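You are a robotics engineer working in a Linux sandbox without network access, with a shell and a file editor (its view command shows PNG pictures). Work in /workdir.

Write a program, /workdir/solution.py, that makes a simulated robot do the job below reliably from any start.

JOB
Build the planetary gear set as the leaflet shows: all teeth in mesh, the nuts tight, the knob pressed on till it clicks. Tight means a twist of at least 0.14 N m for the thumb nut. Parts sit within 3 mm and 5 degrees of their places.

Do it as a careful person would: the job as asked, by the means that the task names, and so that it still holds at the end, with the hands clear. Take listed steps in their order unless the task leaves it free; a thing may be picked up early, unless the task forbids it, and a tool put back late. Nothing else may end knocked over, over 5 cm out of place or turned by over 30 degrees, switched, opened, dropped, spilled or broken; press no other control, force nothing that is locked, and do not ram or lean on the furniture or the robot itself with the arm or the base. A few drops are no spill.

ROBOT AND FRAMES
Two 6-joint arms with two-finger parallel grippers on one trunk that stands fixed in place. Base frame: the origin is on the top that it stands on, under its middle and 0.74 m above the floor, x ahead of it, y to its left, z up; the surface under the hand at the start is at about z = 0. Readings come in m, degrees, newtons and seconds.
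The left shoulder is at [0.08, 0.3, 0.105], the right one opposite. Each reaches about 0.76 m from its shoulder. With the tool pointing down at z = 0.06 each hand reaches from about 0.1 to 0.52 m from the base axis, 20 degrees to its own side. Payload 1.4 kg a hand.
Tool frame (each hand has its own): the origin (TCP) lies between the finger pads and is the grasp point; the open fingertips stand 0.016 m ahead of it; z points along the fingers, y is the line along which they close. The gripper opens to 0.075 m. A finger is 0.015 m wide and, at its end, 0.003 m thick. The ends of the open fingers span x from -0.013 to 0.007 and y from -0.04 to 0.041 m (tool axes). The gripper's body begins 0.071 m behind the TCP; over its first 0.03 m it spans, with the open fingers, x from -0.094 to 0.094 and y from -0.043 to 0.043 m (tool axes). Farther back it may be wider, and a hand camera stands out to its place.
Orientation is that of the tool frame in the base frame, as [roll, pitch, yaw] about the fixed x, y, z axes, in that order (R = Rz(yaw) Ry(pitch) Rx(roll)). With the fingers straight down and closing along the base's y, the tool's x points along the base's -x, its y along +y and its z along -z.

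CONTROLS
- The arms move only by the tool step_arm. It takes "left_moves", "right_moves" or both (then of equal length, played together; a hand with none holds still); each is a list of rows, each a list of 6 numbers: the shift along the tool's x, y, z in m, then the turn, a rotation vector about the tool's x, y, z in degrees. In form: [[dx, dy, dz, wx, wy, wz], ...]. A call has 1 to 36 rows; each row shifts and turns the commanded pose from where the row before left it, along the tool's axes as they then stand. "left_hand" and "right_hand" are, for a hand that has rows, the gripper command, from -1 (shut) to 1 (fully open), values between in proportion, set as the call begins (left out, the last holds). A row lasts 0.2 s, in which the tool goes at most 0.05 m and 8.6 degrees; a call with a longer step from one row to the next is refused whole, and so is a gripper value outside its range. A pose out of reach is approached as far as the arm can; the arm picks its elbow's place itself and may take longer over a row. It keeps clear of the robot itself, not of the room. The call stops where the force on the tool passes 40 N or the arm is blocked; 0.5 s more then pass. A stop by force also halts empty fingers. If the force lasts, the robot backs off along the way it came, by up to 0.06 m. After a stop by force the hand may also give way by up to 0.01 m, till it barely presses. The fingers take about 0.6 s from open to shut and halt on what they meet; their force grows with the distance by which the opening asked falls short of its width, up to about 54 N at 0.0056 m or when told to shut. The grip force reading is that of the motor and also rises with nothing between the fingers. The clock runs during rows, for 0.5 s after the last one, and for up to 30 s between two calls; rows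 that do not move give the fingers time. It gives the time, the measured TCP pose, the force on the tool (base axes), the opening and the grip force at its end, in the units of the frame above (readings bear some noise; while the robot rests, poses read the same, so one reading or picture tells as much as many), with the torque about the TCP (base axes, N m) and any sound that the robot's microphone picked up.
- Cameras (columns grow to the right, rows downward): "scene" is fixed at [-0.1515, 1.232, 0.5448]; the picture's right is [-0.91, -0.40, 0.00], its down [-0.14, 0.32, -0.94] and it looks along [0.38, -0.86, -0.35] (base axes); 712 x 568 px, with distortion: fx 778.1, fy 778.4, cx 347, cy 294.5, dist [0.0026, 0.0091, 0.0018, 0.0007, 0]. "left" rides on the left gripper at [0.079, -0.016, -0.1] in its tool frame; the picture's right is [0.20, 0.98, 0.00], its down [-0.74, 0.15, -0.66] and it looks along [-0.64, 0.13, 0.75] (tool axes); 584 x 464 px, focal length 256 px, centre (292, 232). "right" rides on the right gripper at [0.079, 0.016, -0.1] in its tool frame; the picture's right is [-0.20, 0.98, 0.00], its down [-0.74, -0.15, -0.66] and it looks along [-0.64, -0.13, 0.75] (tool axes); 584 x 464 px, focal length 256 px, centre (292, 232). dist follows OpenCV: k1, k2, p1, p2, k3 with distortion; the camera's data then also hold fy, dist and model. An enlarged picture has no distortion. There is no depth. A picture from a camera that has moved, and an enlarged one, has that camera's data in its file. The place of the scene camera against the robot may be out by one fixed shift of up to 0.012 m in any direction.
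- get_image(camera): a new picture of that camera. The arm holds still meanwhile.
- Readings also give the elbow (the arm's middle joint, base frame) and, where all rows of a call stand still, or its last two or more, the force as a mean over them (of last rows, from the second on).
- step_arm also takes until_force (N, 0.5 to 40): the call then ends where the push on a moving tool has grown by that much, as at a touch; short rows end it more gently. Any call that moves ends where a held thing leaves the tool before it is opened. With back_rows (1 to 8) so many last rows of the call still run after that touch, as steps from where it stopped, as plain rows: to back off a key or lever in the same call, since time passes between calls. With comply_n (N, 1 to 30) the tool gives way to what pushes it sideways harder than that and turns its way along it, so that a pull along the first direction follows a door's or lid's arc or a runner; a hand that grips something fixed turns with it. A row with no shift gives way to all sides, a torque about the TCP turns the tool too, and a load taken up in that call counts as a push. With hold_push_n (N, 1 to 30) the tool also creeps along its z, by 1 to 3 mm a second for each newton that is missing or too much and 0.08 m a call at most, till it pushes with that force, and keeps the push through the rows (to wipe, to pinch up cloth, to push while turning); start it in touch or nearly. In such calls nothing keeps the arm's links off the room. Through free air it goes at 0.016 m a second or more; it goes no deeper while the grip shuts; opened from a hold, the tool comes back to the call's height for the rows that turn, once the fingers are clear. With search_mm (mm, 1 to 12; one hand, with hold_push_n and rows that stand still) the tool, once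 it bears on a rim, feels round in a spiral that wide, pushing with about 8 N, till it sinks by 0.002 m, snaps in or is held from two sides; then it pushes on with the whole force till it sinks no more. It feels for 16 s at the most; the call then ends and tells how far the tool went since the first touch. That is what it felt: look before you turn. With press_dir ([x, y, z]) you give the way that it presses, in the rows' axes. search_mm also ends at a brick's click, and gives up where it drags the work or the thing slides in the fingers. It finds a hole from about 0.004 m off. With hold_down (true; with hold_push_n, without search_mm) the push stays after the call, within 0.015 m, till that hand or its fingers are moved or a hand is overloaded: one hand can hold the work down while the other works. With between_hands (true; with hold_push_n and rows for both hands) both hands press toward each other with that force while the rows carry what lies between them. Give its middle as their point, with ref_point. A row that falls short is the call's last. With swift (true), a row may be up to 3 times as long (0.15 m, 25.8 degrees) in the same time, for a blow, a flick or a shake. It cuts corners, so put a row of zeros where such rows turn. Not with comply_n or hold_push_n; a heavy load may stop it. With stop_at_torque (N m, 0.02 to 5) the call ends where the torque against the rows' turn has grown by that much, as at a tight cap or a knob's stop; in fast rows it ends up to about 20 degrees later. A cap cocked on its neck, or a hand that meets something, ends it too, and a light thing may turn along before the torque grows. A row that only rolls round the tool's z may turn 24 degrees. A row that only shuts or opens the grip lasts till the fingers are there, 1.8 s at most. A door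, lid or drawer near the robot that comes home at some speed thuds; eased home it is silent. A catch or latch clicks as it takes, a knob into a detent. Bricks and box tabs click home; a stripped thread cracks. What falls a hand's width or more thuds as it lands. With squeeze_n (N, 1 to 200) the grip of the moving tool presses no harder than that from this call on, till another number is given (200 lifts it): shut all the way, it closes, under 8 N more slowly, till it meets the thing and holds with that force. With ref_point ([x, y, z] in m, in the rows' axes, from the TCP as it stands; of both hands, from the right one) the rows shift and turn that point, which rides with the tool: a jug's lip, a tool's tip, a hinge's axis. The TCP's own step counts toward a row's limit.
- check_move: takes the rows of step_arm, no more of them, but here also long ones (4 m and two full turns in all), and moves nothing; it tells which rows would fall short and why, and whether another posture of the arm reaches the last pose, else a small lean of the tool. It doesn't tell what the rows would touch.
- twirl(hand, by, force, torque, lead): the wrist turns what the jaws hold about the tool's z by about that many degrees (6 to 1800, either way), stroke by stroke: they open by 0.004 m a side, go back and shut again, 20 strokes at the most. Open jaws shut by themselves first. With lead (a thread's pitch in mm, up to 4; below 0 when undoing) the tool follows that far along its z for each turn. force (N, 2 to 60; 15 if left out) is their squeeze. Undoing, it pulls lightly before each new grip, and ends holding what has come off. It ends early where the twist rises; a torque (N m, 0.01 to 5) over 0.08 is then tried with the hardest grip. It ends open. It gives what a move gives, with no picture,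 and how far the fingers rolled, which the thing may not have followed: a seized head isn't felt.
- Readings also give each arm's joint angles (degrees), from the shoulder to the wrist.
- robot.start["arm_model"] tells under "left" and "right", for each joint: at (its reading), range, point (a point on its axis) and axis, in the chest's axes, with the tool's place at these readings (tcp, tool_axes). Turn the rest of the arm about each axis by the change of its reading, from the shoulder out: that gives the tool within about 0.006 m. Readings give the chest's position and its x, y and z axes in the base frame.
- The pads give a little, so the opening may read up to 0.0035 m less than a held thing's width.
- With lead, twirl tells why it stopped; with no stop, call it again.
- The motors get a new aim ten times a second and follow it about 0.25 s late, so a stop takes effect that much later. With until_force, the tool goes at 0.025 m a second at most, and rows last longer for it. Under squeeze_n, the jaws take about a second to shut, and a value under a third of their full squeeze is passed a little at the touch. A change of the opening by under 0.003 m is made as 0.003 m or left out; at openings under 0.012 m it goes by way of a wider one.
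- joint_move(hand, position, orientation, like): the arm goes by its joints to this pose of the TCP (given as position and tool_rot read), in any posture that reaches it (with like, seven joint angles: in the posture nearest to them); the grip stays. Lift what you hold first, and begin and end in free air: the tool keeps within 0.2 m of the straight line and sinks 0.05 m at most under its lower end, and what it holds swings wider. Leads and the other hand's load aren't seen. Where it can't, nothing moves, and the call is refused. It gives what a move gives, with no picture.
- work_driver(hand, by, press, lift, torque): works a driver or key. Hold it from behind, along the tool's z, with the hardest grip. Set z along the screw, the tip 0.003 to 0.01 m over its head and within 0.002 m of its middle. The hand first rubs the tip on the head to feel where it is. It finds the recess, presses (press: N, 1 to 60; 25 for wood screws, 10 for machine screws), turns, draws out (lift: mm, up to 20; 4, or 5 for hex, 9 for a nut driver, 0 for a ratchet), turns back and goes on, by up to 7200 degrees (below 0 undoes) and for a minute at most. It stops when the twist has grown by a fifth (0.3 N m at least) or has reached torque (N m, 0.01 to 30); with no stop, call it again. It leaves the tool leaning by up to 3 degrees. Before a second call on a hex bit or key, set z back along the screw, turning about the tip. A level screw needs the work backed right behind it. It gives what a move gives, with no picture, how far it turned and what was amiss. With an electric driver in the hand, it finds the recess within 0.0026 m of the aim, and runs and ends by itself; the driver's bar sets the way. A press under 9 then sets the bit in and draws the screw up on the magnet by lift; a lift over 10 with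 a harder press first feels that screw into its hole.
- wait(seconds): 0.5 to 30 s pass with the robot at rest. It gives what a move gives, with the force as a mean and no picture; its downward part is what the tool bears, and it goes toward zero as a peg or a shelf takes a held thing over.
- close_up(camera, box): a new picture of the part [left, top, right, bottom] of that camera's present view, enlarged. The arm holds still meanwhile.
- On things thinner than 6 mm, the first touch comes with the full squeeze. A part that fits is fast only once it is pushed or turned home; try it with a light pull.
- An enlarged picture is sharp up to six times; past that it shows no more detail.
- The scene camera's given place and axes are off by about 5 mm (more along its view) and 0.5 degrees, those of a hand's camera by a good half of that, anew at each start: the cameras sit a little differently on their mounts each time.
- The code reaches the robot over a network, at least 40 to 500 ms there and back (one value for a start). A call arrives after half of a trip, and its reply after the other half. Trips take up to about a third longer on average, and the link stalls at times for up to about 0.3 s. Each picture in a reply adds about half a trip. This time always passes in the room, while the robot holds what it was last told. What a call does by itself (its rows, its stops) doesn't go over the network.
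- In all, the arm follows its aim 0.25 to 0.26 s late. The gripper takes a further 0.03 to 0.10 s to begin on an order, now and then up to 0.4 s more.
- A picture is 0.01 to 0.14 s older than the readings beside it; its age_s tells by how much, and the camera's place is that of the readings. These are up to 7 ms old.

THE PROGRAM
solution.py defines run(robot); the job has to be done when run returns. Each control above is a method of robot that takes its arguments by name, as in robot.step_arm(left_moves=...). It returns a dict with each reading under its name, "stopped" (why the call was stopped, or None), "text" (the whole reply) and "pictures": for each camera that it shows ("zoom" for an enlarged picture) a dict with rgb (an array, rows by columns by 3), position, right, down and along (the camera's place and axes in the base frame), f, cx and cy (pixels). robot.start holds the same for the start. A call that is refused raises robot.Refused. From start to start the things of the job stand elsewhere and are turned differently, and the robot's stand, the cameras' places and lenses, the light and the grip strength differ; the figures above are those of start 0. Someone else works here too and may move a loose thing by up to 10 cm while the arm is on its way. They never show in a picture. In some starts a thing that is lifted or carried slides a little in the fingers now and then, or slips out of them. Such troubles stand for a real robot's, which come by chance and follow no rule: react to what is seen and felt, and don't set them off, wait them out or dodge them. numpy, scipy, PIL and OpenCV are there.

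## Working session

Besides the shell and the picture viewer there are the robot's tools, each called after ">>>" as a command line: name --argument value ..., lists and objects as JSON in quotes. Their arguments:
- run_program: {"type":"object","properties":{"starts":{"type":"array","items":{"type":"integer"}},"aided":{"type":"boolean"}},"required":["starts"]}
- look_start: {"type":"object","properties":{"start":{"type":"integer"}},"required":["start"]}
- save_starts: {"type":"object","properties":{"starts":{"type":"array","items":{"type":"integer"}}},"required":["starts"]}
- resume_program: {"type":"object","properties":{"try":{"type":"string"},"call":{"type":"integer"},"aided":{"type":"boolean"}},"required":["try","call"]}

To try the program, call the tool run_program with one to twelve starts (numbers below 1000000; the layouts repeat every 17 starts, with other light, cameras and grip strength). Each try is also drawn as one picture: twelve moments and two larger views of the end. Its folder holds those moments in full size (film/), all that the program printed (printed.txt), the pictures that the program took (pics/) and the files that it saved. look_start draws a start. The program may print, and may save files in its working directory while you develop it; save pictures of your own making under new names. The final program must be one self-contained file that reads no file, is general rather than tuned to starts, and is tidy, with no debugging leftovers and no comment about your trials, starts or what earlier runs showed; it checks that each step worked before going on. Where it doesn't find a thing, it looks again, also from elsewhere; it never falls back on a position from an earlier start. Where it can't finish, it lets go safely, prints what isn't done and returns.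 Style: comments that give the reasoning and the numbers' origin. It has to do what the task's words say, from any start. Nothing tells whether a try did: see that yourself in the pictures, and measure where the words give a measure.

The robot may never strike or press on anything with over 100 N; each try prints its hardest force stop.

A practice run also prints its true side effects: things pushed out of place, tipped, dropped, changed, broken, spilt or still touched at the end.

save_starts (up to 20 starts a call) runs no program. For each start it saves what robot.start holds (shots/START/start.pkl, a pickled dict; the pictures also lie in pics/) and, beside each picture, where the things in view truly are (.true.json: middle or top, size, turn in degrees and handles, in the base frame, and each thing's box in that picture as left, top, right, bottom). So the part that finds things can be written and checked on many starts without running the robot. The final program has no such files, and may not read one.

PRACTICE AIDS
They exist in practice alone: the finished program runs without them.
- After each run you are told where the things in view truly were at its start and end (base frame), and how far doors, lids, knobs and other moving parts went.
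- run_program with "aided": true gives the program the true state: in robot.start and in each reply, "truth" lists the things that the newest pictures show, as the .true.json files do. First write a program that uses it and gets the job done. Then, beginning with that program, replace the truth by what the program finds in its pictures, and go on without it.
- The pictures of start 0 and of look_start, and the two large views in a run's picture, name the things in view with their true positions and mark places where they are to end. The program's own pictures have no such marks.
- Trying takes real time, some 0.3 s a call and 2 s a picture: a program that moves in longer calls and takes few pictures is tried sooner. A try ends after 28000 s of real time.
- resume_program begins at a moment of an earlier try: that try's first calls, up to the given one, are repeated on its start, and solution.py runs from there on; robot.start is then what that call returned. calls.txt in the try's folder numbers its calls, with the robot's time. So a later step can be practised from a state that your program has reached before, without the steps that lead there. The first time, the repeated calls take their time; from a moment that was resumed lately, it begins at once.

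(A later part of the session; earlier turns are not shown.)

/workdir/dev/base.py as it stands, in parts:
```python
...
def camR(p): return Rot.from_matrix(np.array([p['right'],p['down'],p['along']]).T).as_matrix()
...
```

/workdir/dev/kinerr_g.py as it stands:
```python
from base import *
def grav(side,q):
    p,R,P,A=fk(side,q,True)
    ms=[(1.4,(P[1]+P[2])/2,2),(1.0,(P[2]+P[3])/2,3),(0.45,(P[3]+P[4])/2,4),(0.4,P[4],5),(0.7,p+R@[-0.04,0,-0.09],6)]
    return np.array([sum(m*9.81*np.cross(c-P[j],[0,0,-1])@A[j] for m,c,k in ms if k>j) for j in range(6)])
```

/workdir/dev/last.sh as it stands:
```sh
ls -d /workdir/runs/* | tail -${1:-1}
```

```bash
cd /workdir; for d in $(dev/last.sh 2); do echo $d; cat $d/printed.txt; done
```

```text
/workdir/runs/010_start15
plain rms per iteration [[0.63, 0.51, 1.5], [0.34, 0.25, 0.83], [0.44, 0.73, 0.41], [0.19, 0.37, 1.3]] descent [[0.6, 0.4, -8.0], [0.9, -0.5, -9.7], [0.7, -0.4, -9.3], [-0.3, -0.5, -10.3]]
oneside rms per iteration [[0.82, 0.66, 2.05], [0.72, 0.21, 1.23], [0.94, 0.64, 0.66], [0.9, 0.8, 0.79]] descent [[0.3, -1.3, -9.4], [1.2, -0.9, -8.9], [0.3, 0.5, -10.1], [0.0, 0.0, -9.0]]
oneside2 rms per iteration [[0.92, 1.19, 2.03], [0.37, 0.74, 1.63], [1.22, 0.76, 0.95], [1.0, 0.63, 1.05]] descent [[-0.3, 1.4, -10.2], [-0.9, -0.0, -9.2], [-0.1, 0.7, -9.7], [0.4, -0.4, -8.9]]
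dither rms per iteration [[0.44, 0.47, 0.86], [0.93, 0.83, 0.6], [0.45, 0.45, 0.81], [0.3, 0.6, 0.83]] descent [[0.2, -0.1, -8.7], [0.5, -0.6, -7.8], [0.7, -0.4, -8.8], [0.7, -0.1, -8.8]]
0 [ 0.2896 -0.1685  0.0285] [179.9, 0.0, -150.4] [-0.14, 0.49, 0.71] None
1 [ 0.2898 -0.1697  0.026 ] [179.9, 0.0, -150.4] [-0.35, -0.08, 0.29] None
2 [ 0.2897 -0.1699  0.0238] [179.9, 0.0, -150.4] [-0.69, 0.09, 0.94] None
3 [ 0.2895 -0.1701  0.0212] [179.9, -0.1, -150.4] [-0.04, 0.1, 0.48] None
4 [ 0.2904 -0.1704  0.0185] [179.9, 0.0, -150.4] [-0.5, 0.14, 0.76] None
5 [ 0.2895 -0.1702  0.0165] [179.9, 0.0, -150.3] [0.31, 0.15, 2.63] None
6 [ 0.2901 -0.1707  0.0164] [179.9, 0.1, -150.4] [-0.27, 0.72, 3.96] None
7 [ 0.2902 -0.1707  0.0163] [179.9, 0.2, -150.5] [1.28, 1.89, 5.44] None
8 [ 0.2902 -0.1705  0.016 ] [179.9, 0.2, -150.4] [1.15, 1.38, 8.24] None
9 [ 0.2901 -0.1704  0.0159] [179.9, 0.2, -150.4] [1.36, 1.64, 9.81] None
10 [ 0.2901 -0.1705  0.0156] [179.8, 0.2, -150.5] [1.17, 1.97, 9.96] None
11 [ 0.29   -0.1703  0.0155] [179.8, 0.2, -150.4] [2.03, 1.89, 12.07] None
/workdir/runs/010_start16
plain rms per iteration [[0.26, 0.36, 0.87], [0.35, 0.24, 0.6], [0.23, 0.31, 0.66], [0.38, 0.39, 0.54]] descent [[0.1, 0.6, -9.1], [0.1, -0.3, -8.2], [0.3, 0.6, -8.4], [1.3, 0.1, -9.1]]
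oneside rms per iteration [[0.4, 0.36, 1.38], [0.28, 0.46, 0.68], [0.33, 0.26, 0.62], [0.24, 0.64, 0.57]] descent [[-0.2, 0.1, -10.1], [-0.5, -0.4, -9.9], [-1.0, -0.1, -10.6], [-0.4, -0.5, -9.8]]
oneside2 rms per iteration [[1.14, 1.36, 2.17], [0.37, 0.37, 1.3], [0.64, 0.36, 0.91], [0.3, 0.33, 1.24]] descent [[0.2, -0.1, -9.5], [-0.6, -0.8, -9.9], [-0.2, -0.4, -10.3], [0.4, -0.8, -9.8]]
dither rms per iteration [[1.06, 0.83, 0.54], [0.62, 0.3, 1.56], [0.63, 0.4, 1.09], [0.66, 0.45, 0.37]] descent [[0.6, -0.2, -8.3], [0.1, 0.3, -9.5], [-0.5, -0.2, -8.7], [-0.3, 0.1, -9.5]]
0 [0.2505 0.271  0.0288] [-179.9, 0.2, 171.2] [-0.05, -0.25, 1.14] None
1 [0.2501 0.2707 0.0265] [-179.9, 0.1, 171.1] [-0.29, -0.47, 1.27] None
2 [0.2496 0.2705 0.0242] [-179.9, 0.1, 171.1] [-0.19, -0.41, 1.11] None
3 [0.2502 0.2706 0.0208] [-179.9, 0.1, 171.1] [0.44, -0.03, 1.05] None
4 [0.2498 0.2707 0.0187] [-179.9, 0.0, 171.1] [0.46, -0.34, 0.82] None
5 [0.2503 0.2705 0.0166] [-179.9, 0.0, 171.1] [-0.25, -0.38, 1.01] None
6 [0.2505 0.2705 0.0164] [-179.9, 0.1, 171.1] [0.95, -0.65, 4.69] None
7 [0.2505 0.2705 0.0163] [-179.9, 0.1, 171.1] [0.86, -0.61, 6.27] None
8 [0.2505 0.2703 0.0162] [-179.9, 0.1, 171.1] [0.57, -0.33, 8.63] None
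9 [0.2507 0.2704 0.0159] [-179.9, 0.1, 171.1] [1.22, -0.48, 11.93] None
10 [0.2507 0.2704 0.0158] [-179.9, 0.1, 171.1] [1.04, -0.27, 13.84] None
11 [0.2508 0.2704 0.0157] [-179.9, 0.1, 171.1] [1.03, -0.34, 17.18] None
```

```bash
cd /workdir/dev; python3 - <<'E'
from base import *
def sc(s): return pickle.load(open(f'../shots/{s}/start.pkl','rb'))['pictures']['scene']
def ray(p,u): return camR(p)@[(u[0]-p['cx'])/p['f'],(u[1]-p['cy'])/p['f'],1]
def hit(p,u,z=0): d=ray(p,u); return p['position']+d*(z-p['position'][2])/d[2]
for s,bl,br,tl,tr in ((13,(318,270),(480,359),(384,112),(573,140)),(6,(224,214),(430,207),(203,73),(440,61)),(2,(454,318),(621,419),(542,153),None),(8,(462,283),(604,398),(557,125),None),(9,(310+57,310),(476,368),(412,190),(549,218)),(12,(343,260),(489,334),(408,110),(585,142)),(10,(345,261),(473,326),(397,134),(561,170)),(3,(331,286),(495,406),None,(617,175)),(15,(371,283),(584,374),None,(683,149)),(4,(219,353),(341,268),(106,185),None),(11,(156,363),(374,291),(82,153),None),(7,(205,357),(374,285),(105,144),None)):
    p=sc(s);A,B=hit(p,bl),hit(p,br);e=(B-A)/np.linalg.norm(B-A);n=np.cross([0,0,1],e);o=[]
    for u,C in((tl,A),(tr,B)):
        if u: d=ray(p,u);X=p['position']+d*((C-p['position'])@e)/(d@e);o+=[(X-C)@n,X[2]]
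    ds=[]
    for b in ([0.06,0.3,0],[0.06,-0.3,0]):
        t=np.clip((b-A)@e,0,np.linalg.norm(B-A));ds.append(np.linalg.norm(A+t*e-b))
    print(s,A[:2].round(3),B[:2].round(3),'w %.3f'%np.linalg.norm(B-A),np.round(o,3),'dist L,R',np.round(ds,2))
print('pole',hit(sc(16),(435,505),0.04),hit(sc(16),(402,505),0.04),hit(sc(6),(113,362),0.04),hit(sc(6),(143,358),0.04),hit(sc(14),(615,392)),hit(sc(4),(281,523)))
for s,us in ((2,[(576,512),(488,372),(318,436)]),(1,[(305,426),(395,386),(376,364)]),(10,[(293,470)]),(8,[(528,369),(505,398),(439,403)]),(13,[(383,419),(236,446)]),(12,[(414,318),(138,386)]),(3,[(336,510),(376,485)]),(5,[(455,346),(274,372)]),(9,[(443,388),(268,409)])):
    print(s,[(hit(sc(s),u,0.007)[:2].round(3).tolist(),round(float(np.linalg.norm(hit(sc(s),u,0.007)[:2]-[0.06,-0.3])),3)) for u in us])
E
```

```text
13 [ 0.444 -0.042] [ 0.744 -0.297] w 0.394 [0.149 0.264 0.149 0.29 ] dist L,R [0.51 0.46]
6 [0.351 0.049] [ 0.613 -0.276] w 0.418 [0.145 0.267 0.143 0.282] dist L,R [0.38 0.45]
2 [ 0.461 -0.117] [ 0.758 -0.404] w 0.413 [0.144 0.258] dist L,R [0.58 0.44]
8 [0.419 0.033] [ 0.738 -0.257] w 0.432 [0.157 0.267] dist L,R [0.45 0.49]
9 [ 0.366 -0.091] [ 0.634 -0.329] w 0.358 [0.119 0.267 0.153 0.26 ] dist L,R [0.5  0.37]
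12 [0.431 0.064] [ 0.711 -0.227] w 0.403 [0.149 0.277 0.16  0.266] dist L,R [0.44 0.52]
10 [0.292 0.034] [ 0.565 -0.25 ] w 0.394 [0.139 0.267 0.187 0.251] dist L,R [0.35 0.4 ]
3 [ 0.507 -0.126] [ 0.505 -0.546] w 0.419 [0.148 0.258] dist L,R [0.62 0.45]
15 [0.44  0.012] [ 0.734 -0.279] w 0.414 [0.152 0.262] dist L,R [0.48 0.49]
4 [0.32  0.064] [ 0.607 -0.189] w 0.383 [0.2   0.246] dist L,R [0.35 0.45]
11 [0.49  0.401] [0.457 0.016] w 0.386 [0.147 0.247] dist L,R [0.42 0.51]
7 [0.525 0.339] [ 0.516 -0.059] w 0.398 [0.157 0.257] dist L,R [0.46 0.52]
pole [-0.0067  0.0114  0.04  ] [-0.0042  0.0583  0.04  ] [-0.0132  0.002   0.04  ] [ 0.0253 -0.0369  0.04  ] [-0.0092  0.0534  0.    ] [-0.0531  0.0045  0.    ]
2 [([0.752, -0.64], 0.771), ([0.586, -0.346], 0.528), ([0.48, -0.608], 0.521)]
1 [([0.475, -0.484], 0.454), ([0.612, -0.342], 0.554), ([0.595, -0.233], 0.54)]
10 [([0.343, -0.672], 0.468)]
8 [([0.636, -0.244], 0.579), ([0.639, -0.335], 0.58), ([0.577, -0.389], 0.524)]
13 [([0.634, -0.477], 0.601), ([0.477, -0.564], 0.493)]
12 [([0.598, -0.206], 0.546), ([0.285, -0.48], 0.288)]
3 [([0.25, -0.632], 0.383), ([0.302, -0.617], 0.399)]
5 [([0.703, -0.374], 0.648), ([0.42, -0.481], 0.403)]
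9 [([0.589, -0.436], 0.546), ([0.338, -0.584], 0.397)]
```

```bash
cd /workdir; ls; ls dev runs; cat dev/base.py; cat dev/fit0.py; cat dev/standfit.py; cat dev/mont.py; cat dev/last.sh
```

```text
dev
pics
runs
shots
solution.py
start0
dev:
__pycache__
a.png
b.png
base.py
calib.pkl
fit0.py
k3.py
kin.py
kinerr.py
kinerr2.py
kinerr_g.py
last.sh
m0.png
m12.png
m6.png
mont.py
standfit.py
survey.py

runs:
002_start1
003_start16
004_start16
006_start16
007_start7
008_start14
008_start15
008_start16
009_start7
010_start15
010_start16
import numpy as np, cv2, pickle, time
from scipy.spatial.transform import Rotation as Rot
np.set_printoptions(precision=4,suppress=True,linewidth=170)
rad=np.radians; deg=np.degrees
def Rx(a): c,s=np.cos(a),np.sin(a); return np.array([[1,0,0],[0,c,-s],[0,s,c]])
def Ry(a): c,s=np.cos(a),np.sin(a); return np.array([[c,0,s],[0,1,0],[-s,0,c]])
def Rz(a): c,s=np.cos(a),np.sin(a); return np.array([[c,-s,0],[s,c,0],[0,0,1]])
def expm(v): return cv2.Rodrigues(np.asarray(v,float))[0]
def logm(R): return Rot.from_matrix(R).as_rotvec()
def wrap(a,p=2*np.pi): return (a+p/2)%p-p/2
TOOL0=np.array([[0,0,1.],[0,1,0],[-1,0,0]])
LIM=rad(np.array([[-148,173],[-88,118],[2,175],[-88,88],[2,178],[-118,118]]))
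SIDE={'left':1,'right':-1}
def fk(side,q,full=False):
    b=np.array([0.06,0.3*side,0.105]); R1=Rz(-side*q[0]); p2=b+R1@[0.02,0,0]
    R2=R1@Ry(q[1]); p3=p2+R2@[0,0,0.264]
    R3=R2@Ry(q[2]-np.pi/2); p4=p3+R3@[0.245,0,0.06]
    R4=R3@Ry(q[3]); p5=p4+R4@[0.074,0,0]
    R5=R4@Rz(side*(q[4]-np.pi/2)); R6=R5@Rx(-side*q[5])
    p=p5+R6@[0.1663,0,-0.044]; R=R6@TOOL0
    if full: return p,R,np.array([b,p2,p3,p4,p5,p5]),np.array([[0,0,-side],R1[:,1],R1[:,1],R1[:,1],side*R4[:,2],-side*R5[:,0]])
    return p,R
def ik(side,p,R):
    w=p-R@[0.044,0,0.1663]-[0.06,0.3*side,0.105]
    az=np.arctan2(w[1],w[0]); M=Rz(-az)@R@TOOL0.T
    a5=np.arcsin(np.clip(M[1,0],-1,1)); ph=np.arctan2(-M[2,0],M[0,0])
    if ph<-np.pi/2: ph+=2*np.pi
    a6=np.arctan2(-M[1,2],M[1,1])
    u=np.hypot(w[0],w[1])-0.02-0.074*np.cos(ph); v=w[2]+0.074*np.sin(ph)
    L1,L2=0.264,np.hypot(0.245,0.06); d=np.hypot(u,v)
    if d>L1+L2 or d<0.03: return None
    q2=np.arctan2(u,v)-np.arccos((L1*L1+d*d-L2*L2)/(2*L1*d))
    bend=np.pi-np.arccos((L1*L1+L2*L2-d*d)/(2*L1*L2))
    q3=bend+np.arctan2(0.06,0.245)
    return np.array([-side*az,q2,q3,ph-(q2+q3-np.pi/2),np.pi/2+side*a5,-side*a6])
def margin(q): return -1 if q is None else min((q-LIM[:,0]).min(),(LIM[:,1]-q).min())
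def down(yaw,tilt=0.,az=None):
    """fingers down; yaw = direction in which the camera looks; tilt outward toward az"""
    R=Rz(yaw)@np.diag([-1.,1,-1])
    az=yaw if az is None else az
    return Rz(az)@Ry(-tilt)@Rz(-az)@R
class Arm:
    def __init__(s,robot,name):
        s.robot=robot;s.name=name;s.side=SIDE[name];s.base=np.array([0.06,0.3*s.side]);s.take(robot.start)
    def take(s,r):
        n=s.name
        if n+'_position' in r:
            s.r=r;s.p=np.array(r[n+'_position']);s.R=Rot.from_euler('xyz',r[n+'_tool_rot'],degrees=True).as_matrix()
            s.q=rad(np.array(r[n+'_joint angles'])[[0,1,3,4,5,6]]);s.width=r[n+'_grip_width'];s.F=np.array(r[n+'_force'])
        return r
    def step(s,rows,hand=None,**k):
        k[s.name+'_moves']=[[float(x) for x in r] for r in rows]
        if hand is not None:k[s.name+'_hand']=float(hand)
        return s.take(s.robot.step_arm(**k))
    def rows(s,poses,p=None,R=None):
        p=s.p if p is None else p;R=s.R if R is None else R;out=[]
        for P,Q in poses:
            out.append(np.r_[R.T@(P-p),deg(logm(R.T@Q))]);p,R=P,Q
        return out
    def line(s,P,Q,v=0.03,w=7):
        a=logm(s.R.T@Q);n=int(max(1,np.ceil(np.linalg.norm(P-s.p)/v),np.ceil(deg(np.linalg.norm(a))/w)))
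        return [(s.p+(P-s.p)*i/n,s.R@expm(a*i/n)) for i in range(1,n+1)]
    def goto(s,P,Q,v=0.03,hand=None,**k):
        rows=s.rows(s.line(np.array(P,float),Q,v))
        for i in range(0,len(rows),36): r=s.step(rows[i:i+36],hand,**k)
        return r
    def jgoto(s,P,Q,hand=None):
        q0=ik(s.side,s.p,s.R);q1=ik(s.side,np.array(P,float),Q)
        assert margin(q1)>0,(P,None if q1 is None else deg(q1))
        n=1
        while True:
            poses=[fk(s.side,q0+(q1-q0)*i/n) for i in range(1,n+1)];rows=s.rows(poses)
            if max(max(np.linalg.norm(r[:3])/0.04,np.linalg.norm(r[3:])/8) for r in rows)<1:break
            n+=1
        for i in range(0,len(rows),36): r=s.step(rows[i:i+36],hand)
        return r
    def az(s,P): return np.arctan2(P[1]-s.base[1],P[0]-s.base[0])
CAM={'left':(np.array([0.079,-0.016,-0.1]),np.array([[0.20,0.98,0],[-0.74,0.15,-0.66],[-0.64,0.13,0.75]]).T),
     'right':(np.array([0.079,0.016,-0.1]),np.array([[-0.20,0.98,0],[-0.74,-0.15,-0.66],[-0.64,-0.13,0.75]]).T)}
def camR(p): return Rot.from_matrix(np.array([p['right'],p['down'],p['along']]).T).as_matrix()
def proj(p,X):
    c=(np.asarray(X,float)-p['position'])@camR(p)
    return np.stack([p['f']*c[...,0]/c[...,2]+p['cx'],p['f']*c[...,1]/c[...,2]+p['cy']],-1)
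def zoom(robot,arm,X,z):
    c,Rc=CAM[arm.name];x=(np.array(X)-arm.p-arm.R@c)@(arm.R@Rc)
    u,v=256*x[0]/x[2]+292,256*x[1]/x[2]+232;w,h=292/z,232/z
    u=np.clip(u,w,584-w);v=np.clip(v,h,464-h)
    return robot.close_up(camera=arm.name,box=[int(u-w),int(v-h),int(u+w),int(v+h)])['pictures']['zoom']
from base import *
MIX=np.array([[0.3,0.5,0.2],[0.7,-0.7,0],[0.35,0.35,-0.7]],np.float32).T
class Pic:
    def __init__(s,p):
        s.rgb=p['rgb'];s.f=p['f'];s.c=np.array([p['cx'],p['cy']])-0.5;s.R=camR(p);s.p=np.array(p['position'],float)
        s.im=cv2.GaussianBlur(p['rgb'].astype(np.float32),(0,0),0.7)@MIX
    def px(s,X): return s.f*X[...,:2]/X[...,2:]+s.c
    def sample(s,uv): return cv2.remap(s.im,uv.astype(np.float32),None,cv2.INTER_LINEAR,borderMode=cv2.BORDER_REPLICATE)
    def inside(s,uv,m=2): return (uv>m).all(-1)&(uv<np.array(s.im.shape[1::-1])-1-m).all(-1)
def peaks(pic,uv,n,reach,K=3):
    o=np.arange(-reach-2,reach+3.);t=n[:,::-1]*[1,-1]
    g=uv[:,None]+o[None,:,None]*n[:,None]
    pr=sum(pic.sample(g+k*t[:,None]) for k in(-1.2,0,1.2))/3
    d=np.linalg.norm(pr[:,2:]-pr[:,:-2],axis=2)/2
    a,b,c=d[:,:-2],d[:,1:-1],d[:,2:]
    v=np.where((b>=a)&(b>c),b,0);pos=o[2:-2]+0.5*(a-c)/np.minimum(a-2*b+c,-1e-6)
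    i=np.argsort(-v,1)[:,:K]
    v=np.take_along_axis(v,i,1)
    return np.where(v>0,np.take_along_axis(pos,i,1),99),v
def circle(c,r,z,n,a0=0,a1=2*np.pi):
    a=a0+(a1-a0)*(np.arange(n)+.5)/n;C,S=np.cos(a),np.sin(a)
    return np.c_[c[0]+r*C,c[1]+r*S,np.full(n,z),-S,C,np.zeros(n)]
def seg(a,b,n):
    a,b=np.array(a,float),np.array(b,float);t=(np.arange(n)+.5)[:,None]/n
    return np.c_[a+(b-a)*t,np.tile((b-a)/np.linalg.norm(b-a),(n,1))]
def facing(E,eye): return (eye[0]-E[:,0])*E[:,4]-(eye[1]-E[:,1])*E[:,3]
def sides(c,r,z0,z1,eye,n):
    d=eye[:2]-c;a=np.arctan2(d[1],d[0]);D=np.hypot(*d)
    if D<r*1.5: return np.zeros((0,6))
    b=np.arccos(r/D)
    return np.vstack([seg([*(c+r*np.array([np.cos(k),np.sin(k)])),z0],[*(c+r*np.array([np.cos(k),np.sin(k)])),z1],n) for k in(a-b,a+b)])
def hidden(X,eye,c,r,z0,z1):
    d=eye-X;t0=np.maximum((z0-X[:,2])/d[:,2],1e-3);t1=(z1-X[:,2])/d[:,2]
    o=X[:,:2]-c;t=np.clip(-(o*d[:,:2]).sum(1)/(d[:,:2]**2).sum(1),t0,t1)
    return (t1>t0)&(np.linalg.norm(o+t[:,None]*d[:,:2],axis=1)<r)
def jac(pic,X,n,t):
    g=pic.f/X[:,2:]*np.c_[n,-(n*X[:,:2]).sum(1)/X[:,2]]
    return np.c_[g,np.cross(X-t,g)]
def normals(pic,E,R,t):
    X=E[:,:3]@R.T+t;uv=pic.px(X);d=pic.px(X+1e-4*E[:,3:6]@R.T)-uv
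    d/=np.linalg.norm(d,axis=1)[:,None]+1e-12
    return X,uv,d[:,::-1]*[1,-1]
def shift_search(pic,uv,n,reach):
    k=max(1,reach//12);im=cv2.GaussianBlur(pic.im,(0,0),0.6*k)
    gx,gy=cv2.Sobel(im,-1,1,0),cv2.Sobel(im,-1,0,1)
    e=(gx*gx+gy*gy).sum(2);w=1/(e+(40/k)**2)
    T=np.dstack([(gx*gx-gy*gy).sum(2)*w,2*(gx*gy).sum(2)*w])
    o=np.arange(-reach,reach+1,k);S=np.stack(np.meshgrid(o,o),-1).reshape(-1,2)
    v=cv2.remap(T,(uv[:,None]+S[None]).astype(np.float32),None,cv2.INTER_NEAREST)
    sc=(v*np.c_[n[:,0]**2-n[:,1]**2,2*n[:,0]*n[:,1]][:,None]).sum(2).mean(0)
    return S[sc.argmax()],sc.max()
def fit(pic,model,R,t,sig,reaches=(12,6,3),ok=None,search=0):
    """R,t: object in camera frame; sig: prior sd, in object axes"""
    R0,t0=R,t;B=np.kron(np.eye(2),R0);L=B@np.diag(1/np.array(sig,float)**2)@B.T
    for k,reach in enumerate(reaches):
        E=model(-R.T@t);X,uv,n=normals(pic,E,R,t)
        m=pic.inside(uv)
        if ok is not None: m&=ok(X)
        if k==0 and search:
            d,_=shift_search(pic,uv[m],n[m],search);t=t+np.r_[d*t[2]/pic.f,0]
            X,uv,n=normals(pic,E,R,t);m=pic.inside(uv)
            if ok is not None: m&=ok(X)
        E,uv,n=E[m],uv[m],n[m]
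        pos,v=peaks(pic,uv,n,reach);v=v*v/(v*v+36)*v**0.5/4
        for s in np.geomspace(reach/2,max(reach/6,0.6),6):
            X=E[:,:3]@R.T+t;r=pos-((pic.px(X)-uv)*n).sum(1)[:,None]
            w=v*np.exp(-0.5*(r/s)**2);w/=w.sum(1,keepdims=True)+0.1
            W=w.sum(1);J=jac(pic,X,n,t);H=(J.T*W)@J/s**2/4
            dx=np.linalg.solve(H+L,J.T@(w*r).sum(1)/s**2/4-L@np.r_[t-t0,logm(R@R0.T)])
            t=t+dx[:3];R=expm(dx[3:])@R
    res=(w*r).sum(1)/(W+1e-9)
    return dict(R=R,t=t,q=(W>0.5).mean(),E=E,W=W,res=res,n=n,tgt=uv+n*((w*pos).sum(1)/(W+1e-9))[:,None],H=H,keep=np.flatnonzero(m))
def draw(pic,F,scale=1):
    im=cv2.resize(pic.rgb,None,fx=scale,fy=scale,interpolation=cv2.INTER_CUBIC)
    for u,w in zip(pic.px(F['E'][:,:3]@F['R'].T+F['t']),F['W']):
        cv2.circle(im,tuple(np.round(((u+.5)*scale-.5)*16).astype(int)),16,(0,255,0) if w>0.5 else (255,0,0),-1,cv2.LINE_AA,4)
    return im
from fit0 import *
from mont import mont
import sys
from scipy.optimize import least_squares
G=dict(bz=0.001,half=0.078,cr=0.01,pz=0.008,dr=0.0715,dz=0.012,pr=0.036,sr=0.0038,tz=0.076,tr=0.0028,cz=0.045,r0=0.058,r1=0.070,pw=0.01,padz=0.02)
def parts(G,eye):
    out=[];h,cr=G['half'],G['cr']
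    sq=np.vstack([np.vstack([seg([h,-h+cr,0],[h,h-cr,0],20),circle((h-cr,h-cr),cr,0,4,0,np.pi/2)])@np.kron(np.eye(2),Rz(k*np.pi/2)).T for k in range(4)])
    top=sq+[0,0,G['pz'],0,0,0];out.append((top,facing(top,eye)<0));out.append((sq+[0,0,G['bz'],0,0,0],facing(sq,eye)>0))
    d=circle((0,0),G['dr'],G['dz'],90);out.append((d,facing(d,eye)<0));d=circle((0,0),G['dr'],G['pz'],90);out.append((d,facing(d,eye)>0))
    for k in range(3):
        a=np.pi/2+k*2*np.pi/3;c=G['pr']*np.array([np.cos(a),np.sin(a)])
        e=sides(c,G['sr'],0.025,0.074,eye,12);out.append((e,np.ones(len(e),bool)) if len(e) else (np.zeros((24,6)),np.zeros(24,bool)))
        e=circle(c,G['tr'],G['tz'],16);out.append((e,np.ones(16,bool)))
        z=G['padz'];v=np.array([[G['r0'],-G['pw'],z],[G['r1'],-G['pw'],z],[G['r1'],G['pw'],z],[G['r0'],G['pw'],z]])@Rz(a+np.pi).T
        e=np.vstack([seg(v[i],v[(i+1)%4],4) for i in range(4)]);out.append((e,np.ones(16,bool)))
    e=circle((0,0),G['tr'],G['cz'],16);out.append((e,np.ones(16,bool)))
    return np.vstack([o[0] for o in out]),np.concatenate([o[1] for o in out])
def mk(G):
    def model(eye):
        E,m=parts(G,eye);return np.c_[E,np.arange(len(E))][m]
    return model
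def fingers_ok(arm):
    def ok(X):
        uv=256*X[:,:2]/X[:,2:]+[292,232]
        if arm=='right': uv=uv*[-1,1]+[584,0]
        bad=np.zeros(len(X),bool)
        for poly in ([[228,170],[238,185],[200,350],[90,300]],[[352,200],[375,200],[480,350],[342,350]]):
            bad|=np.array([cv2.pointPolygonTest(np.array(poly,np.float32),(float(u),float(v)),True)>-12 for u,v in uv])
        return ~bad&(uv[:,1]<330)
    return ok
if __name__=='__main__':
  data=[]
  for st in (16,15,14):
    log=pickle.load(open(f'/workdir/runs/008_start{st}/log.pkl','rb'))
    for l in log[1:]: data.append((st,l))
  for rnd in range(5):
    Fs=[]
    for st,l in data:
        pic=Pic(l['pic']);T=l['T'];Rs=Rz(rad(T['yaw']));ts=np.array(T['centre'])*[1,1,0]
        if rnd>2: F=fit(pic,mk(G),l['F0']['R'],l['F0']['t'],[.02]*3+[.1]*3,(5,3),fingers_ok(l['arm']))
        else: F=fit(pic,mk(G),pic.R.T@Rs,pic.R.T@(ts-pic.p),[.02]*3+[.1]*3,(20,12,6,3),fingers_ok(l['arm']),search=48)
        l['F0']=F;Fs.append(F)
    print('q',np.percentile([F['q'] for F in Fs],[0,10,50,90]),'rms',np.mean([np.sqrt((F['W']*F['res']**2).sum()/F['W'].sum()) for F in Fs]))
    keys=[k for k in G if k not in('half','tz')];A=0;b=0
    for (st,l),F in zip(data,Fs):
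        pic=Pic(l['pic']);eye=-F['R'].T@F['t'];idx=F['E'][:,6].astype(int)
        def r(G):
            X=parts(G,eye)[0][idx,:3]@F['R'].T+F['t'];return ((F['tgt']-pic.px(X))*F['n']).sum(1),X
        r0,X=r(G);Jg=np.array([(r0-r({**G,k:G[k]+1e-5})[0])/1e-5 for k in keys]).T;Jp=jac(pic,X,F['n'],F['t']);W=F['W']*(F['W']>0.3)*(np.abs(r0)<3)
        Pj=np.linalg.solve((Jp.T*W)@Jp,(Jp.T*W));Jg=Jg-Jp@(Pj@Jg);r0=r0-Jp@(Pj@r0)
        A=A+(Jg.T*W)@Jg;b=b+(Jg.T*W)@r0
    for k,d in zip(keys,np.linalg.solve(A,b)): G[k]+=d
    print({k:round(float(v)*1000,2) for k,v in G.items()})
  mont([draw(Pic(data[i][1]['pic']),Fs[i]) for i in (0,3,14,62,75,130)],'/workdir/dev/a.png',3)
  pickle.dump([(st,{k:v for k,v in l.items() if k!='pic'},{k:v for k,v in l['pic'].items() if k!='rgb'}) for st,l in data],open('/workdir/dev/calib.pkl','wb'))
import cv2,numpy as np
def mont(ims,path,cols=3,size=None,gain=1):
    ims=[cv2.resize(i,size or ims[0].shape[1::-1],interpolation=cv2.INTER_AREA) for i in ims]
    while len(ims)%cols: ims.append(np.zeros_like(ims[0]))
    m=np.vstack([np.hstack(ims[i:i+cols]) for i in range(0,len(ims),cols)])
    if gain!=1: m=(255*(m/255.)**(1/gain)).astype(np.uint8)
    cv2.imwrite(path,m[:,:,::-1])
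ls -d /workdir/runs/* | tail -${1:-1}
```

View /workdir/start0/pics/000_scene.png

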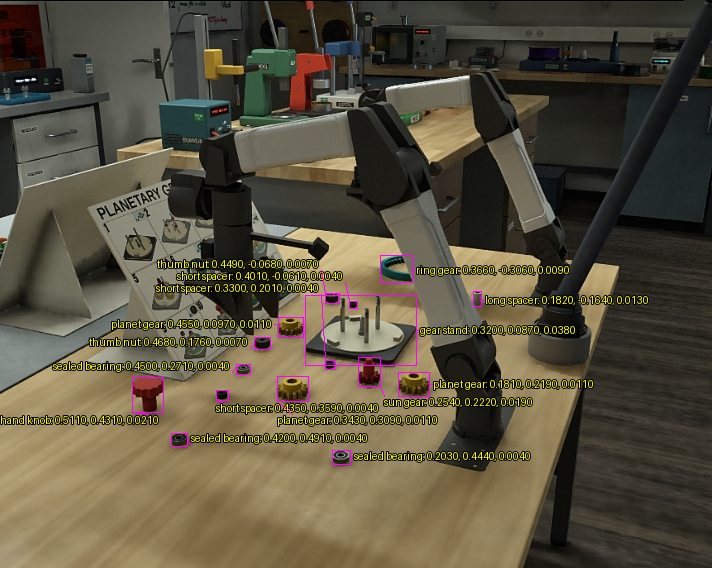

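```bash
cd /workdir; ls runs/007_start7 runs/006_start16 runs/006_start16/pics | head -80; cat dev/kinerr2.py; cat dev/survey.py | head -50; cat shots/0/pics/*scene*.true.json | head -c 1500; ls shots/0 shots/0/pics
```

```text
runs/006_start16:
calls.txt
film
film.png
pics
printed.txt
solution.py

runs/006_start16/pics:
000_left.json
000_left.png
000_right.json
000_right.png
000_scene.json
000_scene.png
003_zoom.json
003_zoom.png
004_zoom.json
004_zoom.png
005_zoom.json
005_zoom.png
009_zoom.json
009_zoom.png
012_zoom.json
012_zoom.png
016_zoom.json
016_zoom.png
019_zoom.json
019_zoom.png
023_zoom.json
023_zoom.png
027_zoom.json
027_zoom.png
031_zoom.json
031_zoom.png
035_zoom.json
035_zoom.png
039_zoom.json
039_zoom.png
043_zoom.json
043_zoom.png
047_zoom.json
047_zoom.png

runs/007_start7:
calls.txt
film
film.png
log.pkl
pics
printed.txt
solution.py
from base import *
from kinerr_g import grav
D=pickle.load(open('calib.pkl','rb'))
for st in (16,15,14):
    d=[(l,p) for s,l,p in D if s==st];side=SIDE[d[0][0]['arm']]
    Ms=[(l['R'].T@camR(p),l['R'].T@(p['position']-l['p'])) for l,p in d]
    Rm=Rot.from_matrix([m[0] for m in Ms]).mean().as_matrix();tm=np.median([m[1] for m in Ms],0)
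    Q=np.array([ik(side,p['position']-camR(p)@Rm.T@tm,camR(p)@Rm.T) for l,p in d]);Tq=np.array([grav(side,q) for q in Q]);dq=np.array([l['q']-l['q0'] for l,p in d])
    T=d[0][0]['T'];sg=np.zeros_like(Q);cur=np.zeros(6)
    for i in range(len(Q)):
        cur=np.clip(cur+dq[i]/rad(0.3),-1,1);sg[i]=cur
    def res(x,mode):
        Rs=Rz(rad(T['yaw'])+x[14]);ts=np.array(T['centre'])*[1,1,0]+[x[12],x[13],0];out=[]
        for i,(l,p) in enumerate(d):
            q=Q[i]+x[:6]
            if 'g' in mode:q=q+x[15:21]*Tq[i]
            if 'b' in mode:q=q+x[21:27]*sg[i]
            if 's' in mode:q=q+x[27:33]*np.sin(Q[i])+x[33:39]*np.cos(Q[i])
            if 'S' in mode:q=q+x[39:45]*np.sin(2*Q[i])+x[45:51]*np.cos(2*Q[i])
            P,R=fk(side,q);Rc=R@Rm@expm(x[9:12]);pc=P+R@(tm+x[6:9])
            if 'a' in mode:
                _,_,PP,AA=fk(side,q,True)
                for j in range(6):
                    nx=PP[j+1]-PP[j] if j<4 else R[:,0 if j==5 else 2]; e1=np.cross(AA[j],nx);e1/=np.linalg.norm(e1);e2=np.cross(AA[j],e1)
                    w=x[51+2*j]*e1+x[52+2*j]*e2;Rc=expm(w)@Rc;pc=pc+np.cross(w,pc-PP[j])
            F=l['F0'];out.append(np.r_[(pc+Rc@(F['t']+F['R']@[0,0,0.05])-ts-[0,0,0.05])*1000,deg(logm(Rc@F['R']@Rs.T))*3])
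        return np.r_[np.ravel(out),x[:6]/0.05,x[6:9]/0.003,x[9:12]/0.005,x[12:14]/0.0004,x[14]/0.005,x[15:]/0.03]
    from scipy.optimize import least_squares
    for mode in ('','b','gb','bs','ba','gbsS','gbsSa'):
        s=least_squares(res,np.zeros(63),args=(mode,),x_scale=0.01,max_nfev=4);r=s.fun[:len(d)*6].reshape(-1,6)/[1,1,1,3,3,3]
        print(st,mode,'rms',np.sqrt((r**2).mean(0)).round(2),'max',np.abs(r).max(0).round(2))
        x=s.x
        if mode=='gb':print('   off',deg(x[:6]).round(2),'mount',x[6:9]*1000,deg(x[9:12]).round(2),'g',deg(x[15:21]).round(2),'b',deg(x[21:27]).round(2))
import json,pickle,numpy as np,cv2
import collections
ims=[]
for s in range(17):
    d=pickle.load(open(f'shots/{s}/start.pkl','rb'))
    T={}
    for c in ['scene','left','right']:
        for t in json.load(open(f'shots/{s}/pics/000_{c}.true.json'))['things']:
            T[(t['name'],tuple(t['centre']))]=t
    p=d['pictures']['scene']
    print('==',s,p['position'],p['along'],p['f'],p['rgb'].shape, d['pictures']['left']['f'],d['pictures']['left']['rgb'].shape, d['left_position'],d['right_position'])
    by=collections.defaultdict(list)
    for (n,c),t in sorted(T.items()): by[n].append((c[0],c[1],t['yaw']) if n in('gear stand',) else c[:2])
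    for n,l in by.items(): print('   ',n,l, [t['size'] for (m,c),t in T.items() if m==n][0])
    ims.append(cv2.resize(p['rgb'][:,:,::-1],(712,568)))
for k in range(0,17,6):
    a=ims[k:k+6]
    while len(a)<6:a.append(np.zeros_like(ims[0]))
    cv2.imwrite(f'dev/m{k}.png',np.vstack([np.hstack(a[:3]),np.hstack(a[3:])]))
{"time_s": 0.0, "things": [{"name": "gear stand", "centre": [0.32, 0.087, 0.038], "size": [0.156, 0.156, 0.076], "yaw": -87.0, "tilt": 0, "foot_top_z": [0.0, 0.076], "box": [305, 295, 416, 365]}, {"name": "short spacer", "centre": [0.435, 0.359, 0.004], "size": [0.016, 0.015, 0.008], "yaw": -168.0, "tilt": 0, "foot_top_z": [0.0, 0.008], "box": [216, 390, 228, 400]}, {"name": "sealed bearing", "centre": [0.42, 0.491, 0.004], "size": [0.022, 0.022, 0.007], "yaw": 102.0, "tilt": 0, "foot_top_z": [0.0, 0.007], "box": [171, 433, 187, 446]}, {"name": "planet gear", "centre": [0.343, 0.309, 0.011], "size": [0.047, 0.046, 0.022], "yaw": -128.0, "tilt": 0, "foot_top_z": [0.0, 0.022], "box": [277, 376, 308, 401]}, {"name": "sun gear", "centre": [0.254, 0.222, 0.019], "size": [0.035, 0.034, 0.038], "yaw": 26.0, "tilt": 0, "foot_top_z": [0.0, 0.038], "box": [358, 357, 380, 386]}, {"name": "short spacer", "centre": [0.33, 0.201, 0.004], "size": [0.016, 0.015, 0.008], "yaw": 150.0, "tilt": 0, "foot_top_z": [0.0, 0.008], "box": [325, 360, 335, 369]}, {"name": "sealed bearing", "centre": [0.203, 0.444, 0.004], "size": [0.022, 0.022, 0.007], "yaw": -86.0, "tilt": 0, "foot_top_z": [0.0, 0.007], "box": [332, 450, 350, 464]}, {"name": "ring gear", "centre": [0.366, -0.306, 0.009], "size": [0.135, 0.136, 0.017], "yaw": 55.0, "tilt": 0, "foot_top_z": [0.0, 0.017], "box": [380, 255, 412, 282]}, {"name": "planet gear", "centre": [0.181, 0.219, 0.011], "size": [0.047, 0.046, 0.022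], "yaw": -20.0, "tishots/0:
pics
start.pkl

shots/0/pics:
000_left.json
000_left.png
000_left.true.json
000_right.json
000_right.png
000_right.true.json
000_scene.json
000_scene.png
000_scene.true.json
```

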